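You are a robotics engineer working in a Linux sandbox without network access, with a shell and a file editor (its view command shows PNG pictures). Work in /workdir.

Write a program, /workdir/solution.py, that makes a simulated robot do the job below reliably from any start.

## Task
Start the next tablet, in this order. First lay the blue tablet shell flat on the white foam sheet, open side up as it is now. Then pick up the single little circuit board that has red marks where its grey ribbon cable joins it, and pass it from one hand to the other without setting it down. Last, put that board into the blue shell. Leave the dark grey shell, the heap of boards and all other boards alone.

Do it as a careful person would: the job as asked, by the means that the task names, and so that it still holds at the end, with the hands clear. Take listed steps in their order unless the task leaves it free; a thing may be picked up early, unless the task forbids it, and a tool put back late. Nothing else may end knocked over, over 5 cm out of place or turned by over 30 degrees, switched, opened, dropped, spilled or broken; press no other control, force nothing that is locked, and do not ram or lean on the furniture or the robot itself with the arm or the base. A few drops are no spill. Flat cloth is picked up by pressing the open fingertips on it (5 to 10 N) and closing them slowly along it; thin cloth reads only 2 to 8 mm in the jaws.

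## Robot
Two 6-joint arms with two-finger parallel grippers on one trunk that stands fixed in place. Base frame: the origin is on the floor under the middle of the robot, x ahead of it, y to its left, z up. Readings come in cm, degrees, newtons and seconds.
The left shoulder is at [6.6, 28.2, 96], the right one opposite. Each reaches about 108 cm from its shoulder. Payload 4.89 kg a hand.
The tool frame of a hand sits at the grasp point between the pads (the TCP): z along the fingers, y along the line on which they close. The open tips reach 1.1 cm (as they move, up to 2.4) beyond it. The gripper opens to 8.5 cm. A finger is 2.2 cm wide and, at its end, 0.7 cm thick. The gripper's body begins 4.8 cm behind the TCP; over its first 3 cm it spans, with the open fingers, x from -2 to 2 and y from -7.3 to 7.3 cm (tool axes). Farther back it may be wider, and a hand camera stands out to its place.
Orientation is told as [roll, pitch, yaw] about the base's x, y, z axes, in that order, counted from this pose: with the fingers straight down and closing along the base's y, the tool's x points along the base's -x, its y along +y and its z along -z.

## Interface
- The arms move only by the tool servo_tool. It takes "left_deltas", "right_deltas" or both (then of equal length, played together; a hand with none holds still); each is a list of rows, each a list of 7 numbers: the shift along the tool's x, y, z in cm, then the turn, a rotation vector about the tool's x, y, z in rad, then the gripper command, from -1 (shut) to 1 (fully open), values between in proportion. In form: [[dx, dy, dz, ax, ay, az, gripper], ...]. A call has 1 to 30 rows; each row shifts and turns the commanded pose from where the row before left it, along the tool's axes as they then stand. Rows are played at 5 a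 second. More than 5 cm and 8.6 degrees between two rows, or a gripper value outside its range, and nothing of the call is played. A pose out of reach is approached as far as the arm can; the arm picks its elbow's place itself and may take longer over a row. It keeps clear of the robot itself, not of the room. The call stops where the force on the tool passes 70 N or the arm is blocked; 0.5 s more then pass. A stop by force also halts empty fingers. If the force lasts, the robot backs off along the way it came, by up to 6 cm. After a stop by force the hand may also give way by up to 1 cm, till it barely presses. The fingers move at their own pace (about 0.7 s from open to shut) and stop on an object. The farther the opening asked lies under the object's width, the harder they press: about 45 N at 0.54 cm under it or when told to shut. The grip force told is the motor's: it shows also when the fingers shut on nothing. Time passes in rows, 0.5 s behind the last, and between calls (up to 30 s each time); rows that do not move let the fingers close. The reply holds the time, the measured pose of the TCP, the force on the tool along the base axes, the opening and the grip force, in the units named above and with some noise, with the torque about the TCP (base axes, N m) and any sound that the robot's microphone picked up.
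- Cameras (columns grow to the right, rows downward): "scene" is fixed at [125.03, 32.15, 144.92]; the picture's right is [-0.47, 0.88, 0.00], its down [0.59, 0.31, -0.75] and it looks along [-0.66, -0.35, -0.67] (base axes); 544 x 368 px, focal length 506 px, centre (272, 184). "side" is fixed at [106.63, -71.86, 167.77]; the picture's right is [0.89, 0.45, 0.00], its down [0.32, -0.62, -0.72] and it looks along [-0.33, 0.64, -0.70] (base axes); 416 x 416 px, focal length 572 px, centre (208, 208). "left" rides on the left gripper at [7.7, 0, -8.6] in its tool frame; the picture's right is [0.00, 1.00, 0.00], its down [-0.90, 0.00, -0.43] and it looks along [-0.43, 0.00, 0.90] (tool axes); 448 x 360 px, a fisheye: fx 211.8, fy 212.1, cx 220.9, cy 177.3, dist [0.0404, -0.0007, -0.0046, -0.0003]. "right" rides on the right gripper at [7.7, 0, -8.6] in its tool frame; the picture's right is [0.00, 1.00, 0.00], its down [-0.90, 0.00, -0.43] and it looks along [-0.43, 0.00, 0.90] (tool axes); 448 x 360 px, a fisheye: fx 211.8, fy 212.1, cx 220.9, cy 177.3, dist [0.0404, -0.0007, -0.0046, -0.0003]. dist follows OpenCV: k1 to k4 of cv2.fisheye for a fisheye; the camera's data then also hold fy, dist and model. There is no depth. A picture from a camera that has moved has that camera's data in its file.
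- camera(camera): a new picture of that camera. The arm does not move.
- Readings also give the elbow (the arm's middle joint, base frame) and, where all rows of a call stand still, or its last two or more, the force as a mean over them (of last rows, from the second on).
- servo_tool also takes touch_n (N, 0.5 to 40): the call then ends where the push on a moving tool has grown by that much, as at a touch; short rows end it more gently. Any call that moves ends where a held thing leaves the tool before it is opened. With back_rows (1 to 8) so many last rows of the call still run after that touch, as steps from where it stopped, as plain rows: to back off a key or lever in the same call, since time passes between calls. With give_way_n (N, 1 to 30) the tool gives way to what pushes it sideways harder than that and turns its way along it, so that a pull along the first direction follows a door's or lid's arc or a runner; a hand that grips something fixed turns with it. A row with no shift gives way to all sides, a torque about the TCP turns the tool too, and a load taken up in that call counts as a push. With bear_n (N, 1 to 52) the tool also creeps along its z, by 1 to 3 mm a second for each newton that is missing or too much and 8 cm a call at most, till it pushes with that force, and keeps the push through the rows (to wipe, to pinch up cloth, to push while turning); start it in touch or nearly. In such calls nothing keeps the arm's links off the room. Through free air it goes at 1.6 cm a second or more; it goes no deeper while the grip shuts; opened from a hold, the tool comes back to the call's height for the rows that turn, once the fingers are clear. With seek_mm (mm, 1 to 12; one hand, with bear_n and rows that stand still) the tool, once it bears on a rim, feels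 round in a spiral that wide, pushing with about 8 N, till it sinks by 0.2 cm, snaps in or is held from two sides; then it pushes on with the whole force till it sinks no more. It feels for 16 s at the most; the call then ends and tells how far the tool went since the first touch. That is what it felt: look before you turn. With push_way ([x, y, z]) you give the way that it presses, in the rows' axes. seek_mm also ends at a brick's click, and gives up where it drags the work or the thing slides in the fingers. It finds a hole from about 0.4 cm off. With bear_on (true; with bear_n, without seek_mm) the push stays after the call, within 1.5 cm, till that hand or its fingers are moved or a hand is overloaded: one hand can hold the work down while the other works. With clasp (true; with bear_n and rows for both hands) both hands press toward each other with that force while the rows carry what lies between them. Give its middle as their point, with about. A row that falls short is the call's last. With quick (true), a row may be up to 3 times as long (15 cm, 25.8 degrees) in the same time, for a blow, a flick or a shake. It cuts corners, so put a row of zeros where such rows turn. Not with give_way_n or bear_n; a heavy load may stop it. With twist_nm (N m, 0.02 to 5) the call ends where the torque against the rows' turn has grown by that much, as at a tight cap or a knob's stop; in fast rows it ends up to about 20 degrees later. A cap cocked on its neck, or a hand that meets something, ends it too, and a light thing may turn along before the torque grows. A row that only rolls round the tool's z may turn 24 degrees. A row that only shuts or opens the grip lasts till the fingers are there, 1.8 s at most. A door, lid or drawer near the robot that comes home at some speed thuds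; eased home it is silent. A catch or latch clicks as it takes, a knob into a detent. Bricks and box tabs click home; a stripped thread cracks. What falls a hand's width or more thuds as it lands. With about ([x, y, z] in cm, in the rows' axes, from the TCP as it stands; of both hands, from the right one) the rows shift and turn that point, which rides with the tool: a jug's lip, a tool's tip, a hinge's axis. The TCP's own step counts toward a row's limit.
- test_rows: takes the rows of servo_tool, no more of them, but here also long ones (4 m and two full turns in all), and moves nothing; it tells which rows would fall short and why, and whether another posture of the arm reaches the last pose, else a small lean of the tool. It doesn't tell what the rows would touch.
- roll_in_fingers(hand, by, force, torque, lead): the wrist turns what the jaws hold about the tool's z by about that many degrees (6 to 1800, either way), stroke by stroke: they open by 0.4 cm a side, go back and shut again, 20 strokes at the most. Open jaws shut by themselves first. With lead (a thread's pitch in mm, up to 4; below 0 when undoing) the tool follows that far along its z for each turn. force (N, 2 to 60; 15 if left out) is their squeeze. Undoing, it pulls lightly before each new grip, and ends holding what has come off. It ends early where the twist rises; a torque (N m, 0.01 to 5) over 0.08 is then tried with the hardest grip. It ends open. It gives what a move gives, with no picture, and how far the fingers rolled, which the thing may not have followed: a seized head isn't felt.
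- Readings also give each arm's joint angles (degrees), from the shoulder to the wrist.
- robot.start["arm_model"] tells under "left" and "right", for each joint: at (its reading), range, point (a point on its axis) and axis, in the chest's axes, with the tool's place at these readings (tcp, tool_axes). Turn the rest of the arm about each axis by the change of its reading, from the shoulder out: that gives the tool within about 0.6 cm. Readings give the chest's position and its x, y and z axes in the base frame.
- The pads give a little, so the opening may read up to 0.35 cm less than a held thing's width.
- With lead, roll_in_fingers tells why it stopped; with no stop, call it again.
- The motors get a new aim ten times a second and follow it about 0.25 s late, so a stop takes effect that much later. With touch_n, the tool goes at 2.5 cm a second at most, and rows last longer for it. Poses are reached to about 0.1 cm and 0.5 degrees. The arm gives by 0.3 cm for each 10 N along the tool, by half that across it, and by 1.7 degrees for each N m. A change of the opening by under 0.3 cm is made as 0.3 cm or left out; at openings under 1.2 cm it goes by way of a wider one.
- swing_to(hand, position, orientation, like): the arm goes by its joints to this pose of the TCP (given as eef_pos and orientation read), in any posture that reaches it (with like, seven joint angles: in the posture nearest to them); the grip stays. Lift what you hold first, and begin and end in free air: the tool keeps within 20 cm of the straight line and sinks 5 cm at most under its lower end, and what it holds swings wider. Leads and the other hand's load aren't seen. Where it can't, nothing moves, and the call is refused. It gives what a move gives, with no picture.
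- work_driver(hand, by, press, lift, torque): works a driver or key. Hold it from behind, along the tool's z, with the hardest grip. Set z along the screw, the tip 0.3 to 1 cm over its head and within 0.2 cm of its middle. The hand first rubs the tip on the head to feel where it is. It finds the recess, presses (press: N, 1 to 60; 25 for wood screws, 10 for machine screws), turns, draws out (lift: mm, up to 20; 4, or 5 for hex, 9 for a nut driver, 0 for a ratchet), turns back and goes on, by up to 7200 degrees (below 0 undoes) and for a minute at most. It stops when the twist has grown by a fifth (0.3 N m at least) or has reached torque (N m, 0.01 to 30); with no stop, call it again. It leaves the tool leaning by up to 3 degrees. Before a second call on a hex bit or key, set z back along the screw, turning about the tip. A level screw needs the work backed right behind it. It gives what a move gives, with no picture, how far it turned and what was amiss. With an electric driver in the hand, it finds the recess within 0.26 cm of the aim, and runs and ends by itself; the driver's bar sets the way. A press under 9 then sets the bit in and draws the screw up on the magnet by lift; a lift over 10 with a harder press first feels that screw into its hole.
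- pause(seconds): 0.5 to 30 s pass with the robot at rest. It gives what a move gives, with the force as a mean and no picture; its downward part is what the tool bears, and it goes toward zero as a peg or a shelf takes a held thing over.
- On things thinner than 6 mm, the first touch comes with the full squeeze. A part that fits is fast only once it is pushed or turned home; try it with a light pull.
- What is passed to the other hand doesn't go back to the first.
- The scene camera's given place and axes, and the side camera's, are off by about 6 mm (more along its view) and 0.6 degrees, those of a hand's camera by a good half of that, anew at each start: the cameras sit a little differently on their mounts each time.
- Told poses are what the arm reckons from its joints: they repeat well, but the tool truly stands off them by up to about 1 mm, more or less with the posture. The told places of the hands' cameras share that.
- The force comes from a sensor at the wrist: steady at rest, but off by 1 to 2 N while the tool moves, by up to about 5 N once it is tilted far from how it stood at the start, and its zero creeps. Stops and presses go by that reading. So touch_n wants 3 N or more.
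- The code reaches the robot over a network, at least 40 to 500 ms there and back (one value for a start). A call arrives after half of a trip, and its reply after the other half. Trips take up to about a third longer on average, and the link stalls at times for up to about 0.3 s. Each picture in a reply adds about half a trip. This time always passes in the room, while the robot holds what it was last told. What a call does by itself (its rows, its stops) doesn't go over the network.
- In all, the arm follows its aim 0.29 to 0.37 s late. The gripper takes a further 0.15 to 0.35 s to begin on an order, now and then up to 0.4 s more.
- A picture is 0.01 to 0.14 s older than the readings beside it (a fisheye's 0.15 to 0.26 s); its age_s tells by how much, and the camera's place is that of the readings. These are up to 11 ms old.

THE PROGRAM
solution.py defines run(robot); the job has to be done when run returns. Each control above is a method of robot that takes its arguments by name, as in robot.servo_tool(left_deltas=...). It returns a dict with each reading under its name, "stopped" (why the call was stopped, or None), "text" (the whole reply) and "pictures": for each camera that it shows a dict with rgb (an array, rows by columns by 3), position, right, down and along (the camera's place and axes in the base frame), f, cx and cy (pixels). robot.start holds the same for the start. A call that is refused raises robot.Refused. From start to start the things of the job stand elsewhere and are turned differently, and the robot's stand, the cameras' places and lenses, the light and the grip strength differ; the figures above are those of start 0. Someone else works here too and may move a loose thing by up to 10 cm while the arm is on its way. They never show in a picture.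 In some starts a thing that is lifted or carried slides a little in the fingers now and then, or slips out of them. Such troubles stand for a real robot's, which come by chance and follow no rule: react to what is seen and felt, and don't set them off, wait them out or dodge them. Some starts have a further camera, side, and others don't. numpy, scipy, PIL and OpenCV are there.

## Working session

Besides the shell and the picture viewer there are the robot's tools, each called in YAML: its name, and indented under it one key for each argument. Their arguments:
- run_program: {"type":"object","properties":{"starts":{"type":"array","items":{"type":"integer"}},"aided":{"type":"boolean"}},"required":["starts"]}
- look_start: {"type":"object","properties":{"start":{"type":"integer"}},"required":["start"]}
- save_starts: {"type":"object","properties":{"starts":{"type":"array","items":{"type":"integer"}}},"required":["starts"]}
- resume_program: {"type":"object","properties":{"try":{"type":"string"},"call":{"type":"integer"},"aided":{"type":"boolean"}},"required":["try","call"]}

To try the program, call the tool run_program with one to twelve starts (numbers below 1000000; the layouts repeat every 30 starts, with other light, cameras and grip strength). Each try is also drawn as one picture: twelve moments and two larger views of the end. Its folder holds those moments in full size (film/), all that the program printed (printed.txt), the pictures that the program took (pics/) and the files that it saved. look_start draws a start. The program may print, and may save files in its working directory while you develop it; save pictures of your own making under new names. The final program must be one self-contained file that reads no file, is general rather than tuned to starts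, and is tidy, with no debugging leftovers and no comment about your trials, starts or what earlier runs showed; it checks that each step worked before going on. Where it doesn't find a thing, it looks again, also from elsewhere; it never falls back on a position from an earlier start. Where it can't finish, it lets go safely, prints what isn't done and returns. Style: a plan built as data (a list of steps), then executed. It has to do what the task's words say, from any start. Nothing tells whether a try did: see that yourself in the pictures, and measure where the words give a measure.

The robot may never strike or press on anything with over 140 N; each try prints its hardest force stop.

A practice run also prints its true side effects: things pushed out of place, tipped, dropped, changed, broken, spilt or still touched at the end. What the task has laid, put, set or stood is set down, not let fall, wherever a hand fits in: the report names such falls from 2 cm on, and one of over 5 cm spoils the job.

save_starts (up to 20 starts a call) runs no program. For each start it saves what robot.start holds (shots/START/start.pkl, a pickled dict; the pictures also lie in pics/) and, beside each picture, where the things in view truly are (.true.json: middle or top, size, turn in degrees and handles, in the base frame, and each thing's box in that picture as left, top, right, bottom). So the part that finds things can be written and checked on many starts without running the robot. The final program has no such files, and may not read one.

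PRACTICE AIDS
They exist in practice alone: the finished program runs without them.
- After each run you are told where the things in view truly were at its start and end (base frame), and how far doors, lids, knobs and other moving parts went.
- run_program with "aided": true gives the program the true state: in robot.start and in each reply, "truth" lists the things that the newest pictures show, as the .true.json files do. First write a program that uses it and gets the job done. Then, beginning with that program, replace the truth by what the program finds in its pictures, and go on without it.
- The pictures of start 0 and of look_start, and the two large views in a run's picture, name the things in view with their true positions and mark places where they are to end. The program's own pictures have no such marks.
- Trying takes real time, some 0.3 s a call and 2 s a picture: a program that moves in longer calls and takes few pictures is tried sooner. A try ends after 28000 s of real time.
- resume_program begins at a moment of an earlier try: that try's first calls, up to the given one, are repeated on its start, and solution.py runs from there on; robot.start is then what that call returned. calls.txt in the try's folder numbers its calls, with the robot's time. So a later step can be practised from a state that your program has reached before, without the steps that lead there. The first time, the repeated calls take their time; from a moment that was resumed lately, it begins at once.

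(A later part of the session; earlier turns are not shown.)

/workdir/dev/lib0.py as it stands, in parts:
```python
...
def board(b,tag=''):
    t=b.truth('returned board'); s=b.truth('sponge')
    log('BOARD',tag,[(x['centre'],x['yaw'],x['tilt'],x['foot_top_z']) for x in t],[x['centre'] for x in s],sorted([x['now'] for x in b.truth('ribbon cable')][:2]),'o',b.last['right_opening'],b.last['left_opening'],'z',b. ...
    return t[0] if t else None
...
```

run_program:
  starts: [21,23,25,26,27,28]
  aided: true

```text
start 21: the program ran to its end; ended at 512 s after 250 calls; force stops 0; side effects: none; picture: runs/017_start21/film.png
truly, at the start (base frame, cm): tablet shell middle [69.0, 6.5, 76.4], turned 82.0 degrees; foam sheet middle [97.1, -8.3, 76.0], its own corners [[81.8, 1.4, 76.1], [83.9, -17.3, 76.1], [112.4, -18.0, 75.8], [110.3, 0.8, 75.8]], 100% lying open; returned board middle [72.0, -11.0, 79.4], turned 90.0 degrees; steel bracket middle [74.9, -47.4, 96.6], turned -115.0 degrees; tweezer leg middle [71.5, -52.4, 96.9], turned to -0.0 degrees (shut 0.0, open 3.0); tweezers middle [71.8, -52.4, 96.9], turned -56.0 degrees; cover tray middle [74.0, -58.2, 94.4], turned 91.0 degrees; screw shaker middle [69.0, 33.5, 77.5], turned -70.0 degrees; ribbon cable middle [80.4, -33.8, 77.5], turned to -8.6 degrees (shut 0.0, open 120.0); ribbon cable middle [77.4, -37.6, 76.7], turned to -0.7 degrees (shut 0.0, open 120.0); foam tray middle [74.4, -58.6, 90.3], turned -89.0 degrees; ribbon cable middle [79.1, -37.9, 76.8], turned to -3.1 degrees (shut 0.0, open 120.0); ribbon cable middle [78.7, -38.8, 76.8], turned to -2.8 degrees (shut 0.0, open 120.0); ribbon cable middle [80.7, -38.2, 77.3], turned to 0.8 degrees (shut 0.0, open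 120.0); ribbon cable middle [81.2, -37.6, 77.4], turned to -4.6 degrees (shut 0.0, open 120.0); ribbon cable middle [77.2, -38.6, 76.1], turned to -0.4 degrees (shut 0.0, open 120.0)
truly, at the end (base frame, cm): tablet shell middle [97.1, -7.9, 76.5], turned 90.0 degrees; foam sheet middle [97.1, -8.3, 76.0], its own corners [[81.9, 1.5, 76.1], [83.9, -17.3, 76.1], [112.4, -18.0, 75.8], [110.4, 0.8, 75.8]], 100% lying open; returned board middle [92.4, -8.9, 76.5], turned 15.0 degrees; steel bracket middle [74.9, -47.4, 96.6], turned -115.0 degrees; screw shaker middle [69.0, 33.5, 77.5], turned -70.0 degrees; tweezer leg middle [71.5, -52.4, 96.9], turned to -0.0 degrees (shut 0.0, open 3.0); tweezers middle [71.8, -52.4, 96.9], turned -56.0 degrees; earth cord middle [70.8, -19.7, 76.2]; sponge middle [72.0, -10.7, 77.6]; cover tray middle [74.0, -58.2, 94.4], turned 91.0 degrees; ribbon cable middle [77.4, -37.6, 76.7], turned to -0.7 degrees (shut 0.0, open 120.0); ribbon cable middle [77.2, -38.6, 76.1], turned to -0.4 degrees (shut 0.0, open 120.0); ribbon cable middle [80.4, -33.8, 77.5], turned to -8.6 degrees (shut 0.0, open 120.0); strap snap middle [80.2, -18.2, 77.0], turned 134.0 degrees; ribbon cable middle [78.6, -35.8, 76.1], turned to -0.9 degrees (shut 0.0, open 120.0); ribbon cable middle [79.1, -37.9, 76.8], turned to -3.1 degrees (shut 0.0, open 120.0)
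truly, parts that move: tweezer leg turns from 0 (shut) to 3 (open) degrees: -0 at the start, -0 to -0 on the way, -0 at the end; ribbon cable turns from 0 (shut) to 120 (open) degrees: -8.6 at the start, -8.6 to -8.6 on the way, -8.6 at the end; ribbon cable turns from 0 (shut) to 120 (open) degrees: -0.7 at the start, -0.7 to -0.7 on the way, -0.7 at the end; ribbon cable turns from 0 (shut) to 120 (open) degrees: -3.1 at the start, -3.1 to -3.1 on the way, -3.1 at the end; ribbon cable turns from 0 (shut) to 120 (open) degrees: -2.8 at the start, -2.8 to -2.8 on the way, -2.8 at the end; ribbon cable turns from 0 (shut) to 120 (open) degrees: 0.8 at the start, 0.8 to 0.8 on the way, 0.8 at the end; ribbon cable turns from 0 (shut) to 120 (open) degrees: -4.6 at the start, -4.6 to -4.6 on the way, -4.6 at the end; ribbon cable turns from 0 (shut) to 120 (open) degrees: -0.4 at the start, -0.4 to -0.4 on the way, -0.4 at the end
Trying to pass the board to the other hand: forced drop.
Trying to pass the board to the other hand: forced drop.
Trying to pass the board to the other hand: forced drop.
Done: the shell lies on the foam, and the board, passed from hand to hand, lies in the shell.

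start 23: the program ran to its end; ended at 677 s after 332 calls; force stops 0; side effects: none; picture: runs/017_start23/film.png
truly, at the start (base frame, cm): tablet shell middle [65.5, 9.3, 76.4], turned 167.0 degrees; foam sheet middle [92.1, -8.3, 76.0], its own corners [[76.8, 1.4, 76.1], [78.9, -17.3, 76.1], [107.4, -18.0, 75.8], [105.3, 0.8, 75.8]], 100% lying open; returned board middle [67.0, -11.0, 79.4], turned 90.0 degrees; ribbon cable middle [67.0, -6.4, 79.2], turned to 2.0 degrees (shut 0.0, open 120.0); sponge middle [67.0, -11.0, 77.6]; earth cord middle [65.8, -19.7, 76.2]; screw shaker middle [64.0, 33.5, 77.5], turned -70.0 degrees; ribbon cable middle [67.0, 0.1, 78.5], turned to 8.3 degrees (shut 0.0, open 120.0); strap snap middle [75.2, -18.2, 77.0], turned 134.0 degrees; wrist strap middle [77.8, -20.9, 77.1], its own corners [[75.4, -18.7, 76.1], [75.7, -18.4, 76.1], [75.7, -18.4, 78.2], [75.5, -18.7, 78.2]], 17% lying open; steel bracket middle [69.9, -47.4, 96.6], turned -115.0 degrees; ribbon cable middle [75.4, -33.8, 77.5], turned to -8.6 degrees (shut 0.0, open 120.0); ribbon cable middle [72.4, -37.6, 76.7], turned to -0.7 degrees (shut 0.0, open 120.0); ribbon cable middle [73.6, -35.8, 76.1], turned to -0.9 degrees (shut 0.0, open 120.0); ribbon cable middle [76.9, -33.9, 76.2], turned to 0.5 degrees (shut 0.0, open 120.0); ribbon cable middle [74.1, -37.9, 76.8], turned to -3.1 degrees (shut 0.0, open 120.0)
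truly, at the end (base frame, cm): tablet shell middle [92.0, -9.0, 76.5], turned 90.0 degrees; foam sheet middle [92.1, -8.3, 76.0], its own corners [[76.8, 1.4, 76.1], [78.9, -17.4, 76.1], [107.4, -17.9, 75.8], [105.3, 0.8, 75.8]], 100% lying open; returned board middle [87.6, -9.9, 76.5], turned 15.0 degrees; steel bracket middle [69.9, -47.4, 96.6], turned -115.0 degrees; screw shaker middle [64.0, 33.5, 77.5], turned -70.0 degrees; tweezer leg middle [66.5, -52.4, 96.9], turned to -0.0 degrees (shut 0.0, open 3.0); tweezers middle [66.8, -52.4, 96.9], turned -56.0 degrees; earth cord middle [65.8, -19.7, 76.2]; sponge middle [67.5, -10.6, 77.6]; ribbon cable middle [72.4, -37.6, 76.7], turned to -0.7 degrees (shut 0.0, open 120.0); ribbon cable middle [75.4, -33.8, 77.5], turned to -8.6 degrees (shut 0.0, open 120.0); strap snap middle [75.2, -18.2, 77.0], turned 134.0 degrees; cover tray middle [69.0, -58.2, 94.4], turned 91.0 degrees; ribbon cable middle [72.2, -38.6, 76.1], turned to -0.4 degrees (shut 0.0, open 120.0); ribbon cable middle [73.6, -35.8, 76.1], turned to -0.9 degrees (shut 0.0, open 120.0); ribbon cable middle [74.1, -37.9, 76.8], turned to -3.1 degrees (shut 0.0, open 120.0)
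truly, parts that move: ribbon cable turns from 0 (shut) to 120 (open) degrees: 2 at the start, 2 to 2.3 on the way, 2.3 at the end; ribbon cable turns from 0 (shut) to 120 (open) degrees: 8.3 at the start, 8.3 to 8.8 on the way, 8.8 at the end; ribbon cable turns from 0 (shut) to 120 (open) degrees: -8.6 at the start, -8.6 to -8.6 on the way, -8.6 at the end; ribbon cable turns from 0 (shut) to 120 (open) degrees: -0.7 at the start, -0.7 to -0.7 on the way, -0.7 at the end; ribbon cable turns from 0 (shut) to 120 (open) degrees: -0.9 at the start, -0.9 to -0.9 on the way, -0.9 at the end; ribbon cable turns from 0 (shut) to 120 (open) degrees: 0.5 at the start, 0.5 to 0.5 on the way, 0.5 at the end; ribbon cable turns from 0 (shut) to 120 (open) degrees: -3.1 at the start, -3.1 to -3.1 on the way, -3.1 at the end; tweezer leg turns from 0 (shut) to 3 (open) degrees: -0 at the start, -0 to -0 on the way, -0 at the end
Trying to pass the board to the other hand: forced drop.
Trying to pass the board to the other hand: forced drop.
Trying to fetch the board, if it has fallen: the right arm stopped: stopped in row 15 (right hand): the held thing left the tool; the commanded pose is now the measured one.
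Trying to fetch the board, if it has fallen: the right arm stopped: stopped in row 9 (right hand): the held thing left the tool; the commanded pose is now the measured one.
Trying to pass the board to the other hand: forced drop.
Done: the shell lies on the foam, and the board, passed from hand to hand, lies in the shell.

start 25: the program ran to its end; ended at 600 s after 307 calls; force stops 0; side effects: none; picture: runs/017_start25/film.png
truly, at the start (base frame, cm): tablet shell middle [80.6, 8.4, 76.4], turned 116.0 degrees; foam sheet middle [92.1, -13.3, 76.0], its own corners [[76.8, -3.6, 76.1], [78.9, -22.3, 76.1], [107.4, -23.0, 75.8], [105.3, -4.2, 75.8]], 100% lying open; returned board middle [67.0, -16.0, 79.4], turned 90.0 degrees; emergency stop middle [88.1, 36.5, 84.6], slid to 0.0 (shut 0.0, open 0.6); screw shaker middle [64.0, 28.5, 77.5], turned -70.0 degrees; belt stop button middle [87.5, 44.7, 82.2], slid to -0.0 (shut 0.0, open 0.4); belt start button middle [87.5, 49.7, 82.2], slid to -0.0 (shut 0.0, open 0.4); belt speed dial middle [93.9, 43.5, 82.5], turned to 0.0 degrees (shut 0.0, open 90.0); belt mains switch middle [93.9, 49.7, 82.5], turned to 90.0 degrees (shut 0.0, open 90.0); steel bracket middle [69.9, -52.4, 96.6], turned -115.0 degrees; earth cord middle [65.8, -24.7, 76.2]; sponge middle [67.0, -16.0, 77.6]; ribbon cable middle [67.0, -11.4, 79.2], turned to 2.0 degrees (shut 0.0, open 120.0); tweezer leg middle [66.5, -57.4, 96.9], turned to -0.0 degrees (shut 0.0, open 3.0); strap snap middle [75.2, -23.2, 77.0], turned 134.0 degrees; tweezers middle [66.8, -57.4, 96.9], turned -56.0 degrees
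truly, at the end (base frame, cm): tablet shell middle [92.0, -13.0, 76.5], turned 90.0 degrees; foam sheet middle [92.1, -13.3, 76.0], its own corners [[76.8, -3.6, 76.1], [78.9, -22.3, 76.1], [107.4, -22.9, 75.8], [105.3, -4.2, 75.8]], 100% lying open; returned board middle [87.6, -14.0, 76.5], turned 14.0 degrees; screw shaker middle [64.0, 28.5, 77.5], turned -70.0 degrees; earth cord middle [65.8, -24.7, 76.2]; sponge middle [67.7, -15.3, 77.6]; tweezer leg middle [66.5, -57.4, 96.9], turned to -0.0 degrees (shut 0.0, open 3.0); tweezers middle [66.8, -57.4, 96.9], turned -56.0 degrees; strap snap middle [75.2, -23.2, 77.0], turned 134.0 degrees; wrist strap middle [77.8, -25.9, 77.1], its own corners [[75.4, -23.7, 76.1], [75.7, -23.4, 76.1], [75.7, -23.4, 78.2], [75.5, -23.7, 78.2]], 17% lying open; ribbon cable middle [75.4, -38.8, 77.5], turned to -8.6 degrees (shut 0.0, open 120.0); ribbon cable middle [72.4, -42.6, 76.7], turned to -0.7 degrees (shut 0.0, open 120.0); ribbon cable middle [73.6, -40.8, 76.1], turned to -0.9 degrees (shut 0.0, open 120.0); ribbon cable middle [72.2, -43.6, 76.1], turned to -0.4 degrees (shut 0.0, open 120.0); ribbon cable middle [74.1, -42.9, 76.8], turned to -3.1 degrees (shut 0.0, open 120.0); ribbon cable middle [73.7, -43.8, 76.8], turned to -2.8 degrees (shut 0.0, open 120.0)
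truly, parts that move: emergency stop slides from 0 (shut) to 6 (open) mm: 0 at the start, 0 to 0 on the way, 0 at the end; belt stop button slides from 0 (shut) to 4 (open) mm: -0 at the start, -0 to -0 on the way, -0 at the end; belt start button slides from 0 (shut) to 4 (open) mm: -0 at the start, -0 to -0 on the way, -0 at the end; belt speed dial turns from 0 (shut) to 90 (open) degrees: 0 at the start, 0 to 0 on the way, 0 at the end; belt mains switch turns from 0 (shut) to 90 (open) degrees: 90 at the start, 90 to 90 on the way, 90 at the end; ribbon cable turns from 0 (shut) to 120 (open) degrees: 2 at the start, 2 to 2 on the way, 2 at the end; tweezer leg turns from 0 (shut) to 3 (open) degrees: -0 at the start, -0 to -0 on the way, -0 at the end; ribbon cable turns from 0 (shut) to 120 (open) degrees: 2 at the start, 2 to 2.2 on the way, 2.2 at the end
Trying to pass the board to the other hand: forced drop.
Trying to find the blue shell: the blue shell is not where it was expected.
Trying to pass the board to the other hand: forced drop.
Trying to pass the board to the other hand: forced drop.
Done: the shell lies on the foam, and the board, passed from hand to hand, lies in the shell.

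start 26: the program ran to its end; ended at 821 s after 386 calls; force stops 0; side effects: none; picture: runs/017_start26/film.png
truly, at the start (base frame, cm): tablet shell middle [74.0, 11.4, 76.4], turned 12.0 degrees; foam sheet middle [102.1, -8.3, 76.0], its own corners [[86.8, 1.4, 76.1], [88.9, -17.3, 76.1], [117.4, -18.0, 75.8], [115.3, 0.8, 75.8]], 100% lying open; returned board middle [77.0, -11.0, 79.4], turned 90.0 degrees; screw shaker middle [74.0, 33.5, 77.5], turned -70.0 degrees; ribbon cable middle [77.0, -6.4, 79.2], turned to 2.0 degrees (shut 0.0, open 120.0); sponge middle [77.0, -11.0, 77.6]; earth cord middle [75.8, -19.7, 76.2]; ribbon cable middle [77.0, 0.1, 78.5], turned to 8.3 degrees (shut 0.0, open 120.0); emergency stop middle [98.1, 41.5, 84.6], slid to 0.0 (shut 0.0, open 0.6); strap snap middle [85.2, -18.2, 77.0], turned 134.0 degrees; belt stop button middle [97.5, 49.7, 82.2], slid to -0.0 (shut 0.0, open 0.4); wrist strap middle [87.8, -20.9, 77.1], its own corners [[85.4, -18.7, 76.1], [85.7, -18.4, 76.1], [85.7, -18.4, 78.2], [85.5, -18.7, 78.2]], 17% lying open; belt start button middle [97.5, 54.7, 82.2], slid to -0.0 (shut 0.0, open 0.4); ribbon cable middle [85.4, -33.8, 77.5], turned to -8.6 degrees (shut 0.0, open 120.0); ribbon cable middle [82.4, -37.6, 76.7], turned to -0.7 degrees (shut 0.0, open 120.0); ribbon cable middle [83.6, -35.8, 76.1], turned to -0.9 degrees (shut 0.0, open 120.0)
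truly, at the end (base frame, cm): tablet shell middle [102.2, -8.3, 76.5], turned -89.0 degrees; foam sheet middle [102.1, -8.3, 76.0], its own corners [[86.9, 1.4, 76.1], [88.9, -17.3, 76.1], [117.4, -18.0, 75.8], [115.3, 0.8, 75.8]], 100% lying open; returned board middle [77.3, -11.7, 79.4], turned 20.0 degrees; screw shaker middle [74.0, 33.5, 77.5], turned -70.0 degrees; tweezers middle [76.8, -52.4, 96.9], turned -56.0 degrees; earth cord middle [75.8, -19.7, 76.2]; sponge middle [77.5, -11.0, 77.6]; ribbon cable middle [81.6, -10.1, 79.1], turned to 3.5 degrees (shut 0.0, open 120.0); cover tray middle [79.0, -58.2, 94.4], turned 91.0 degrees
truly, parts that move: ribbon cable turns from 0 (shut) to 120 (open) degrees: 2 at the start, 2 to 2.1 on the way, 2.1 at the end; ribbon cable turns from 0 (shut) to 120 (open) degrees: 8.3 at the start, 8.3 to 8.7 on the way, 8.7 at the end; emergency stop slides from 0 (shut) to 6 (open) mm: 0 at the start, 0 to 0 on the way, 0 at the end; belt stop button slides from 0 (shut) to 4 (open) mm: -0 at the start, -0 to -0 on the way, -0 at the end; belt start button slides from 0 (shut) to 4 (open) mm: -0 at the start, -0 to -0 on the way, -0 at the end; ribbon cable turns from 0 (shut) to 120 (open) degrees: -8.6 at the start, -8.6 to -8.6 on the way, -8.6 at the end; ribbon cable turns from 0 (shut) to 120 (open) degrees: -0.7 at the start, -0.7 to -0.7 on the way, -0.7 at the end; ribbon cable turns from 0 (shut) to 120 (open) degrees: -0.9 at the start, -0.9 to -0.9 on the way, -0.9 at the end
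Trying to pass the board to the other hand: forced drop.
Trying to fetch the board, if it has fallen: the board is not where it was expected.
Trying to pass the board to the other hand: forced drop.
Trying to find the board with the red marks: the pictures of the board do not agree.
Trying to find the board with the red marks: the pictures of the board do not agree.
Trying to find the board with the red marks: the board with the red marks is not to be seen.
Trying to find the board with the red marks: the board with the red marks is not to be seen.
Trying to find the board with the red marks: the board with the red marks is not to be seen.
Trying to find the board with the red marks: the right hand cannot look there.
Trying to find the board with the red marks: the right hand cannot look there.
Trying to pass the board to the other hand: forced drop.
Not done: find the board with the red marks; find the blue shell; lay the shell on the foam; fetch the board, if it has fallen; pick up the board; pass the board to the other hand; put the board into the shell; check the result and clear the hands.

start 27: the program ran to its end; ended at 681 s after 329 calls; force stops 0; side effects: none; picture: runs/017_start27/film.png
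truly, at the start (base frame, cm): tablet shell middle [71.5, 10.1, 76.4], turned 173.0 degrees; foam sheet middle [97.1, -8.3, 76.0], its own corners [[81.8, 1.4, 76.1], [83.9, -17.3, 76.1], [112.4, -18.0, 75.8], [110.3, 0.8, 75.8]], 100% lying open; returned board middle [72.0, -11.0, 79.4], turned 90.0 degrees; steel bracket middle [74.9, -47.4, 96.6], turned -115.0 degrees; ribbon cable middle [80.4, -33.8, 77.5], turned to -8.6 degrees (shut 0.0, open 120.0); tweezer leg middle [71.5, -52.4, 96.9], turned to -0.0 degrees (shut 0.0, open 3.0); earth cord middle [70.8, -19.7, 76.2]; ribbon cable middle [77.4, -37.6, 76.7], turned to -0.7 degrees (shut 0.0, open 120.0); ribbon cable middle [78.6, -35.8, 76.1], turned to -0.9 degrees (shut 0.0, open 120.0); tweezers middle [71.8, -52.4, 96.9], turned -56.0 degrees; ribbon cable middle [79.1, -37.9, 76.8], turned to -3.1 degrees (shut 0.0, open 120.0); ribbon cable middle [81.2, -37.6, 77.4], turned to -4.6 degrees (shut 0.0, open 120.0); ribbon cable middle [83.4, -35.0, 77.4], turned to -2.5 degrees (shut 0.0, open 120.0); ribbon cable middle [83.5, -34.3, 77.2], turned to -3.5 degrees (shut 0.0, open 120.0); ribbon cable middle [80.7, -38.2, 77.3], turned to 0.8 degrees (shut 0.0, open 120.0); wrist strap middle [82.8, -20.9, 77.1], its own corners [[80.4, -18.7, 76.1], [80.7, -18.4, 76.1], [80.7, -18.4, 78.2], [80.5, -18.7, 78.2]], 17% lying open
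truly, at the end (base frame, cm): tablet shell middle [96.7, -8.5, 76.5], turned 92.0 degrees; foam sheet middle [97.1, -8.3, 76.0], its own corners [[81.8, 1.4, 76.1], [83.9, -17.3, 76.1], [112.3, -18.0, 75.8], [110.3, 0.8, 75.8]], 100% lying open; returned board middle [92.3, -9.6, 76.5], turned 17.0 degrees; screw shaker middle [69.0, 33.5, 77.5], turned -70.0 degrees; earth cord middle [70.8, -19.7, 76.2]; sponge middle [72.3, -10.6, 77.6]; cover tray middle [74.0, -58.2, 94.4], turned 91.0 degrees; ribbon cable middle [77.4, -37.6, 76.7], turned to -0.7 degrees (shut 0.0, open 120.0); ribbon cable middle [77.2, -38.6, 76.1], turned to -0.4 degrees (shut 0.0, open 120.0); ribbon cable middle [80.4, -33.8, 77.5], turned to -8.6 degrees (shut 0.0, open 120.0); ribbon cable middle [78.6, -35.8, 76.1], turned to -0.9 degrees (shut 0.0, open 120.0); strap snap middle [80.2, -18.2, 77.0], turned 134.0 degrees; ribbon cable middle [79.1, -37.9, 76.8], turned to -3.1 degrees (shut 0.0, open 120.0); ribbon cable middle [78.7, -38.8, 76.8], turned to -2.8 degrees (shut 0.0, open 120.0); ribbon cable middle [80.2, -38.4, 77.0], turned to 0.9 degrees (shut 0.0, open 120.0); ribbon cable middle [80.7, -38.2, 77.3], turned to 0.8 degrees (shut 0.0, open 120.0)
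truly, parts that move: ribbon cable turns from 0 (shut) to 120 (open) degrees: -8.6 at the start, -8.6 to -8.6 on the way, -8.6 at the end; tweezer leg turns from 0 (shut) to 3 (open) degrees: -0 at the start, -0 to -0 on the way, -0 at the end; ribbon cable turns from 0 (shut) to 120 (open) degrees: -0.7 at the start, -0.7 to -0.7 on the way, -0.7 at the end; ribbon cable turns from 0 (shut) to 120 (open) degrees: -0.9 at the start, -0.9 to -0.9 on the way, -0.9 at the end; ribbon cable turns from 0 (shut) to 120 (open) degrees: -3.1 at the start, -3.1 to -3.1 on the way, -3.1 at the end; ribbon cable turns from 0 (shut) to 120 (open) degrees: -4.6 at the start, -4.6 to -4.6 on the way, -4.6 at the end; ribbon cable turns from 0 (shut) to 120 (open) degrees: -2.5 at the start, -2.5 to -2.5 on the way, -2.5 at the end; ribbon cable turns from 0 (shut) to 120 (open) degrees: -3.5 at the start, -3.5 to -3.5 on the way, -3.5 at the end
Trying to pass the board to the other hand: forced drop.
Trying to pass the board to the other hand: forced drop.
Trying to fetch the board, if it has fallen: the board is not where it was expected.
Trying to pass the board to the other hand: forced drop.
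Done: the shell lies on the foam, and the board, passed from hand to hand, lies in the shell.

start 28: the program ran to its end; ended at 740 s after 307 calls; force stops 0; side effects: none; picture: runs/017_start28/film.png
truly, at the start (base frame, cm): tablet shell middle [79.1, 12.2, 76.4], turned 93.0 degrees; foam sheet middle [97.1, -13.3, 76.0], its own corners [[81.8, -3.6, 76.1], [83.9, -22.3, 76.1], [112.4, -23.0, 75.8], [110.3, -4.2, 75.8]], 100% lying open; returned board middle [72.0, -16.0, 79.4], turned 90.0 degrees; screw shaker middle [69.0, 28.5, 77.5], turned -70.0 degrees; ribbon cable middle [72.0, -11.4, 79.2], turned to 2.0 degrees (shut 0.0, open 120.0); earth cord middle [70.8, -24.7, 76.2]; sponge middle [72.0, -16.0, 77.6]; ribbon cable middle [72.0, -4.9, 78.5], turned to 8.3 degrees (shut 0.0, open 120.0); tweezer leg middle [71.5, -57.4, 96.9], turned to -0.0 degrees (shut 0.0, open 3.0); tweezers middle [71.8, -57.4, 96.9], turned -56.0 degrees; strap snap middle [80.2, -23.2, 77.0], turned 134.0 degrees; emergency stop middle [93.1, 36.5, 84.6], slid to 0.0 (shut 0.0, open 0.6); wrist strap middle [82.8, -25.9, 77.1], its own corners [[80.4, -23.7, 76.1], [80.7, -23.4, 76.1], [80.7, -23.4, 78.2], [80.5, -23.7, 78.2]], 17% lying open
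truly, at the end (base frame, cm): tablet shell middle [97.2, -13.2, 76.5], turned 90.0 degrees; foam sheet middle [97.1, -13.3, 76.0], its own corners [[81.9, -3.6, 76.1], [83.9, -22.3, 76.1], [112.4, -23.0, 75.8], [110.4, -4.2, 75.8]], 100% lying open; returned board middle [75.9, -15.5, 78.1], turned 86.0 degrees; screw shaker middle [69.0, 28.5, 77.5], turned -70.0 degrees; earth cord middle [70.8, -24.7, 76.2]; sponge middle [72.0, -15.8, 77.6]; tweezers middle [71.8, -57.4, 96.9], turned -56.0 degrees; ribbon cable middle [76.0, -11.0, 77.5], turned to 2.3 degrees (shut 0.0, open 120.0); strap snap middle [80.2, -23.2, 77.0], turned 134.0 degrees; ribbon cable middle [77.4, -42.6, 76.7], turned to -0.7 degrees (shut 0.0, open 120.0); ribbon cable middle [80.4, -38.8, 77.5], turned to -8.6 degrees (shut 0.0, open 120.0); wrist strap middle [82.8, -25.9, 77.1], its own corners [[80.4, -23.7, 76.1], [80.7, -23.4, 76.1], [80.7, -23.4, 78.2], [80.5, -23.7, 78.2]], 17% lying open; ribbon cable middle [78.6, -40.8, 76.1], turned to -0.9 degrees (shut 0.0, open 120.0); ribbon cable middle [77.2, -43.6, 76.1], turned to -0.4 degrees (shut 0.0, open 120.0); ribbon cable middle [79.1, -42.9, 76.8], turned to -3.1 degrees (shut 0.0, open 120.0); ribbon cable middle [78.7, -43.8, 76.8], turned to -2.8 degrees (shut 0.0, open 120.0)
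truly, parts that move: ribbon cable turns from 0 (shut) to 120 (open) degrees: 2 at the start, 2 to 2 on the way, 2 at the end; ribbon cable turns from 0 (shut) to 120 (open) degrees: 8.3 at the start, 8.3 to 8.7 on the way, 8.7 at the end; tweezer leg turns from 0 (shut) to 3 (open) degrees: -0 at the start, -0 to -0 on the way, -0 at the end; emergency stop slides from 0 (shut) to 6 (open) mm: 0 at the start, 0 to 0 on the way, 0 at the end; ribbon cable turns from 0 (shut) to 120 (open) degrees: -0.7 at the start, -0.7 to -0.7 on the way, -0.7 at the end; ribbon cable turns from 0 (shut) to 120 (open) degrees: -8.6 at the start, -8.6 to -8.6 on the way, -8.6 at the end; ribbon cable turns from 0 (shut) to 120 (open) degrees: -0.9 at the start, -0.9 to -0.9 on the way, -0.9 at the end; belt stop button slides from 0 (shut) to 4 (open) mm: -0 at the start, -0 to -0 on the way, -0 at the end
Trying to lay the shell on the foam: the right arm stopped: stopped in row 13 (right hand): the held thing left the tool; the commanded pose is now the measured one.
Trying to lay the shell on the foam: the right arm stopped: stopped in row 6 (right hand): the held thing left the tool; the commanded pose is now the measured one.
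Trying to pass the board to the other hand: forced drop.
Trying to find the board with the red marks: the board with the red marks is not to be seen.
Trying to find the board with the red marks: the board with the red marks is not to be seen.
Trying to find the board with the red marks: the board with the red marks is not to be seen.
Trying to find the board with the red marks: the board with the red marks is not to be seen.
Trying to find the board with the red marks: the board with the red marks is not to be seen.
Trying to find the board with the red marks: the board with the red marks is not to be seen.
Trying to find the board with the red marks: the board with the red marks is not to be seen.
Trying to find the board with the red marks: the board with the red marks is not to be seen.
Trying to find the board with the red marks: the board with the red marks is not to be seen.
Trying to find the board with the red marks: the board with the red marks is not to be seen.
Trying to find the board with the red marks: the board with the red marks is not to be seen.
Trying to find the board with the red marks: the board with the red marks is not to be seen.
Trying to find the board with the red marks: the board with the red marks is not to be seen.
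Not done: find the board with the red marks; find the blue shell; lay the shell on the foam; fetch the board, if it has fallen; pick up the board; pass the board to the other hand; put the board into the shell; check the result and clear the hands.
```

```bash
cd /workdir && cat > dev/rec <<'EOF'
#!/bin/sh
# rec RUN : recovery digest
/workdir/dev/lg $1 250 | sed -n '/FORCED/,$p' | grep -A1 --no-group-separator "FORCED\|marked\|GRASP\|!!!" | grep "FORCED\|marked\|GRASP\|!!!\|board(" | sed -E 's/array//g; s/np.float64//g; s/#[0-9]+ right 4 .*board/   board/' | cut -c1-${2:-150}
EOF
chmod +x dev/rec; for s in 26 28; do echo == $s; dev/rec 017_start$s | head -42; done; for s in 21 23 25 27; do echo == $s; dev/rec 017_start$s | grep -v "marked 1\|GRASP right False"; done
```

```text
== 26
 140.2 FORCED DROP 0.35
 142.2    board([84.0 -10.0 76.2] 64.0 0 [76.0 76.3])
 142.2 !!! Setback('forced drop')
 149.2 marked 1 (([ 83.92 -9.96 77.26 62.66 0.85 -17.8 ]) (0.93)) ('ERR' ([-0.08 0.04 1.06]) 0)
 164.5 marked 4 (([84.04 -9.85 76.37 64.03 2.41 0.58]) (0.92)) ('ERR' ([0.04 0.15 0.17]) 0)
 188.4 GRASP right True [31] w 2.6 bite 0.14 up [-0.04 0.27 0.96]
 196.8 !!! Setback('the board is not where it was expected')
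 201.0 marked 1 (([83.94 -9.87 77.14 63.63 -9.76 9.93]) (0.9)) ('ERR' ([-0.06 0.13 0.94]) 0)
 216.2 marked 4 (([84.06 -9.83 76.36 63.78 2.75 0.58]) (0.91)) ('ERR' ([0.06 0.17 0.16]) 0)
 251.8 GRASP right True [31 30] w 2.6 bite 0.12 up [-0.05 0.27 0.96]
 291.9 marked 1 (([ 76.72 -11.67 79.5  44.89 2.32 -0.37]) (0.95)) ('ERR' ([0.12 0.13 0.1 ]) 0)
 305.3 marked 4 (([ 76.67 -11.66 79.56 44.99 2.94 0.42]) (0.89)) ('ERR' ([0.07 0.14 0.16]) 0)
 331.3 GRASP right False [31] w 2.6 bite 0.60 up [-0. -0. 1.]
 348.7 FORCED DROP 0.25
 350.7    board([81.7 -10.3 78.0] 48.0 55 [76.0 79.9])
 350.7 !!! Setback('forced drop')
 357.0 marked 1 (([ 81.67 -10.12 78.41 48.76 -30.94 -53.25]) (0.74)) ('ERR' ([-0.03 0.18 0.41]) 55)
 370.9 marked 4 None 
 370.9 !!! Setback('the pictures of the board do not agree')
 401.2 marked 1 None 
 403.5 marked 1 None 
 406.2 marked 1 (([ 81.77 -10.07 77.42 46.05 2.45 54.09]) (0.81)) ('ERR' ([ 0.07 0.23 -0.58]) 55)
 421.5 marked 4 None 
 421.5 !!! Setback('the pictures of the board do not agree')
 448.7 marked 1 None 
 452.1 marked 1 None 
 454.7 marked 1 None 
 454.7 !!! Setback('the board with the red marks is not to be seen')
 482.4 marked 1 None 
 484.8 marked 1 None 
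 487.7 marked 1 None 
 487.7 !!! Setback('the board with the red marks is not to be seen')
 511.6 marked 1 None 
 513.9 marked 1 None 
 516.9 marked 1 None 
 516.9 !!! Setback('the board with the red marks is not to be seen')
 545.0 marked 1 None 
 547.4 marked 1 None 
 547.4 !!! Setback('the right hand cannot look there')
 572.6 marked 1 None 
 575.9 marked 1 None 
 575.9 !!! Setback('the right hand cannot look there')
== 28
 255.2 FORCED DROP 0.2
 257.7    board([75.9 -15.5 78.1] 86.0 62 [76.0 80.3])
 257.7 !!! Setback('forced drop')
 265.6 marked 1 None 
 291.0 marked 1 None 
 295.1 marked 1 None 
 298.6 marked 1 None 
 298.6 !!! Setback('the board with the red marks is not to be seen')
 329.1 marked 1 None 
 333.2 marked 1 None 
 337.1 marked 1 None 
 337.1 !!! Setback('the board with the red marks is not to be seen')
 363.9 marked 1 None 
 367.9 marked 1 None 
 371.3 marked 1 None 
 371.3 !!! Setback('the board with the red marks is not to be seen')
 401.1 marked 1 None 
 403.7 marked 1 None 
 413.1 marked 1 None 
 413.1 !!! Setback('the board with the red marks is not to be seen')
 435.5 marked 1 None 
 439.5 marked 1 None 
 442.7 marked 1 None 
 442.7 !!! Setback('the board with the red marks is not to be seen')
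 472.8 marked 1 None 
 476.7 marked 1 None 
 479.9 marked 1 None 
 479.9 !!! Setback('the board with the red marks is not to be seen')
 507.4 marked 1 None 
 511.4 marked 1 None 
 521.6 marked 1 None 
 521.6 !!! Setback('the board with the red marks is not to be seen')
 547.4 marked 1 None 
 550.2 marked 1 None 
 554.0 marked 1 None 
 554.0 !!! Setback('the board with the red marks is not to be seen')
 580.4 marked 1 None 
 584.4 marked 1 None 
 587.5 marked 1 None 
 587.5 !!! Setback('the board with the red marks is not to be seen')
 617.6 marked 1 None 
 621.6 marked 1 None 
== 21
 138.7 FORCED DROP 0.5
 140.7    board([82.4 -9.4 76.3] 55.0 3 [76.0 76.6])
 140.7 !!! Setback('forced drop')
 161.6 marked 4 (([82.37 -9.32 76.41 54.9  0.94 -0.6 ]) (0.87)) ('ERR' ([-0.03 0.08 0.11]) 3)
 184.3 GRASP right True [29] w 2.6 bite 0.14 up [-0.01 0.56 0.83]
 234.3 marked 4 (([ 71.45 -11.2  79.52 39.12 2.72 1. ]) (0.89)) ('ERR' ([-0.05 0.1  0.12]) 0)
 278.0 FORCED DROP 0.15
 280.0    board([74.9 -10.8 79.3] 36.0 6 [78.9 79.7])
 280.0 !!! Setback('forced drop')
 298.6 marked 4 (([ 74.88 -10.7  79.43 35.5  8.49 3.22]) (0.92)) ('ERR' ([-0.02 0.1  0.13]) 6)
 321.2 FORCED DROP 0.7
 323.1    board([87.6 -9.3 76.6] 31.0 3 [76.3 76.8])
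 323.1 !!! Setback('forced drop')
 343.8 marked 4 (([87.58 -9.26 76.65 30.08 0.23 -1.35]) (0.89)) ('ERR' ([-0.02 0.04 0.05]) 3)
 365.6 GRASP right True [1] w 4.4 bite 0.04 up [-0.43 -0.02 0.9 ]
 413.2 marked 4 (([ 71.89 -10.72 79.47 21.27 3.84 -0.33]) (0.88)) ('ERR' ([-0.01 0.08 0.07]) 0)
== 23
 136.3 FORCED DROP 0.6
 138.3    board([79.0 -9.0 76.7] 37.0 15 [76.0 77.4])
 138.3 !!! Setback('forced drop')
 159.9 marked 4 (([ 79.09 -8.82 76.73 37.51 -18.19 -7.44]) (0.91)) ('ERR' ([0.09 0.18 0.03]) 15)
 182.4 GRASP right True [10] w 2.6 bite -0.27 up [ 0.26 -0.67 0.7 ]
 234.7 marked 4 (([ 66.46 -11.37 79.51 53.61 3.37 0.46]) (0.92)) ('ERR' ([0.06 0.23 0.11]) 0)
 279.9 FORCED DROP 0.4
 281.9    board([75.5 -10.3 76.2] 43.0 0 [76.0 76.3])
 281.9 !!! Setback('forced drop')
 303.3 marked 4 (([ 75.62 -10.06 76.21 43.57 2.77 0.43]) (0.93)) ('ERR' ([0.12 0.24 0.01]) 0)
 324.7 GRASP right True [19] w 4.4 bite 0.03 up [0.38 0.01 0.93]
 347.8 !!! Setback('the right arm stopped: STOP15 held thing left the tool; the commanded pose is now the measured one')
 368.9 marked 4 (([75.65 -9.95 76.23 47.41 2.03 0.59]) (0.92)) ('ERR' ([0.15 0.25 0.03]) 0)
 402.0 GRASP right True [19 18] w 4.4 bite 0.03 up [0.39 0.01 0.92]
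 424.0 !!! Setback('the right arm stopped: STOP9 held thing left the tool; the commanded pose is now the measured one')
 438.4 marked 4 (([ 69.49 -10.68 79.46 44.6  4.76 0.78]) (0.94)) ('ERR' ([0.09 0.22 0.06]) 2)
 482.4 FORCED DROP 0.9
 484.5    board([86.1 -9.3 76.5] 24.0 0 [76.3 76.6])
 484.5 !!! Setback('forced drop')
 505.0 marked 4 (([86.2  -9.05 76.48 23.92 2.02 -0.44]) (0.93)) ('ERR' ([ 0.1  0.25 -0.02]) 0)
 531.1 GRASP right True [19 1] w 4.4 bite -0.06 up [-0.45 -0.01 0.89]
 580.6 marked 4 (([ 66.99 -10.64 79.45 19.5  5.5  0.15]) (0.9)) ('ERR' ([0.09 0.26 0.05]) 0)
== 25
 122.9 FORCED DROP 0.6
 124.6    board([79.1 -14.5 76.8] 53.0 14 [76.0 77.5])
 124.6 !!! Setback('forced drop')
 143.7 marked 4 (([ 79.11 -14.23 76.87 53.84 -11.19 -11.72]) (0.92)) ('ERR' ([0.01 0.27 0.07]) 14)
 163.6 GRASP right True [8] w 2.6 bite 0.18 up [ 0.18 -0.59 0.78]
 212.2 marked 4 (([ 66.53 -16.03 79.52 54.53 2.57 0.54]) (0.93)) ('ERR' ([0.03 0.27 0.12]) 0)
 236.3 !!! Setback('the blue shell is not where it was expected')
 272.9 FORCED DROP 0.4
 274.9    board([75.5 -14.8 76.2] 45.0 0 [76.0 76.3])
 274.9 !!! Setback('forced drop')
 295.4 marked 4 (([ 75.6  -14.59 76.24 44.73 2.45 -0.36]) (0.93)) ('ERR' ([0.1  0.21 0.04]) 0)
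 319.3 GRASP right True [18] w 4.4 bite 0.04 up [ 0.38 -0.01 0.92]
 364.5 marked 4 (([ 66.7  -16.17 79.49 45.48 3.08 0.01]) (0.93)) ('ERR' ([-0.  0.23 0.09]) 0)
 406.1 FORCED DROP 0.9
 408.0    board([86.2 -14.1 76.5] 25.0 3 [76.3 76.8])
 408.0 !!! Setback('forced drop')
 427.6 marked 4 (([ 86.22 -13.87 76.61 25.01 3.91 0.75]) (0.91)) ('ERR' ([0.02 0.23 0.11]) 3)
 452.0 GRASP right True [4] w 4.4 bite 0.03 up [-0.32 0.01 0.95]
 508.3 marked 4 (([ 67.02 -15.77 79.52 45.79 2.98 0.55]) (0.93)) ('ERR' ([0.02 0.23 0.12]) 0)
== 27
 140.7 FORCED DROP 0.7
 142.7    board([86.7 -9.4 76.9] 41.0 9 [76.3 77.4])
 142.7 !!! Setback('forced drop')
 164.4 marked 4 (([86.75 -9.32 76.98 40.97 7.94 5.85]) (0.88)) ('ERR' ([0.05 0.08 0.08]) 9)
 188.1 GRASP right True [32] w 2.6 bite 0.29 up [-0.1 0.77 0.62]
 242.2 marked 4 (([ 71.51 -11.66 79.51 35.39 3.54 0.29]) (0.9)) ('ERR' ([0.01 0.14 0.11]) 0)
 287.9 FORCED DROP 0.2
 289.9    board([76.8 -11.1 77.8] 36.0 44 [76.0 79.6])
 289.9 !!! Setback('forced drop')
 311.0 marked 4 (([ 76.87 -10.87 77.89 36.27 8.9  44.57]) (0.8)) ('ERR' ([0.07 0.23 0.09]) 44)
 332.7 GRASP right True [34] w 2.6 bite 0.33 up [-0.15 0.69 0.7 ]
 338.4 !!! Setback('the board is not where it was expected')
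 355.5 marked 4 (([ 76.86 -10.89 77.9  36.59 9.06 44.59]) (0.79)) ('ERR' ([0.06 0.21 0.1 ]) 44)
 389.1 GRASP right True [34 16] w 2.6 bite 0.39 up [-0.16 0.69 0.7 ]
 440.0 marked 4 (([ 71.81 -11.33 79.49 48.07 3.22 0.35]) (0.92)) ('ERR' ([0.01 0.17 0.09]) 0)
 483.8 FORCED DROP 0.5
 486.2    board([82.4 -10.2 76.4] 38.0 11 [76.0 76.8])
 486.2 !!! Setback('forced drop')
 507.9 marked 4 (([ 82.39 -10.1  76.49 38.49 -13.16 0.56]) (0.92)) ('ERR' ([-0.01 0.1  0.09]) 11)
 534.2 GRASP right True [34 22] w 4.4 bite 0.02 up [0.47 0.01 0.88]
 582.6 marked 4 (([ 71.54 -11.12 79.46 45.05 3.44 -0.01]) (0.91)) ('ERR' ([0.04 0.18 0.06]) 0)
```

```bash
cd /workdir && cat build.sh && wc -l src/*.py
```

```text
#!/bin/sh
# build.sh [dev]
cd /workdir; cat src/[a-e]_*.py > solution.py; [ "$1" = dev ] && cat dev/harness.py >> solution.py; python3 -c "import solution"; wc -l solution.py
  159 src/a_geometry.py
  314 src/b_vision.py
  162 src/c_planner.py
  132 src/d_arms.py
  520 src/e_job.py
 1287 total
```

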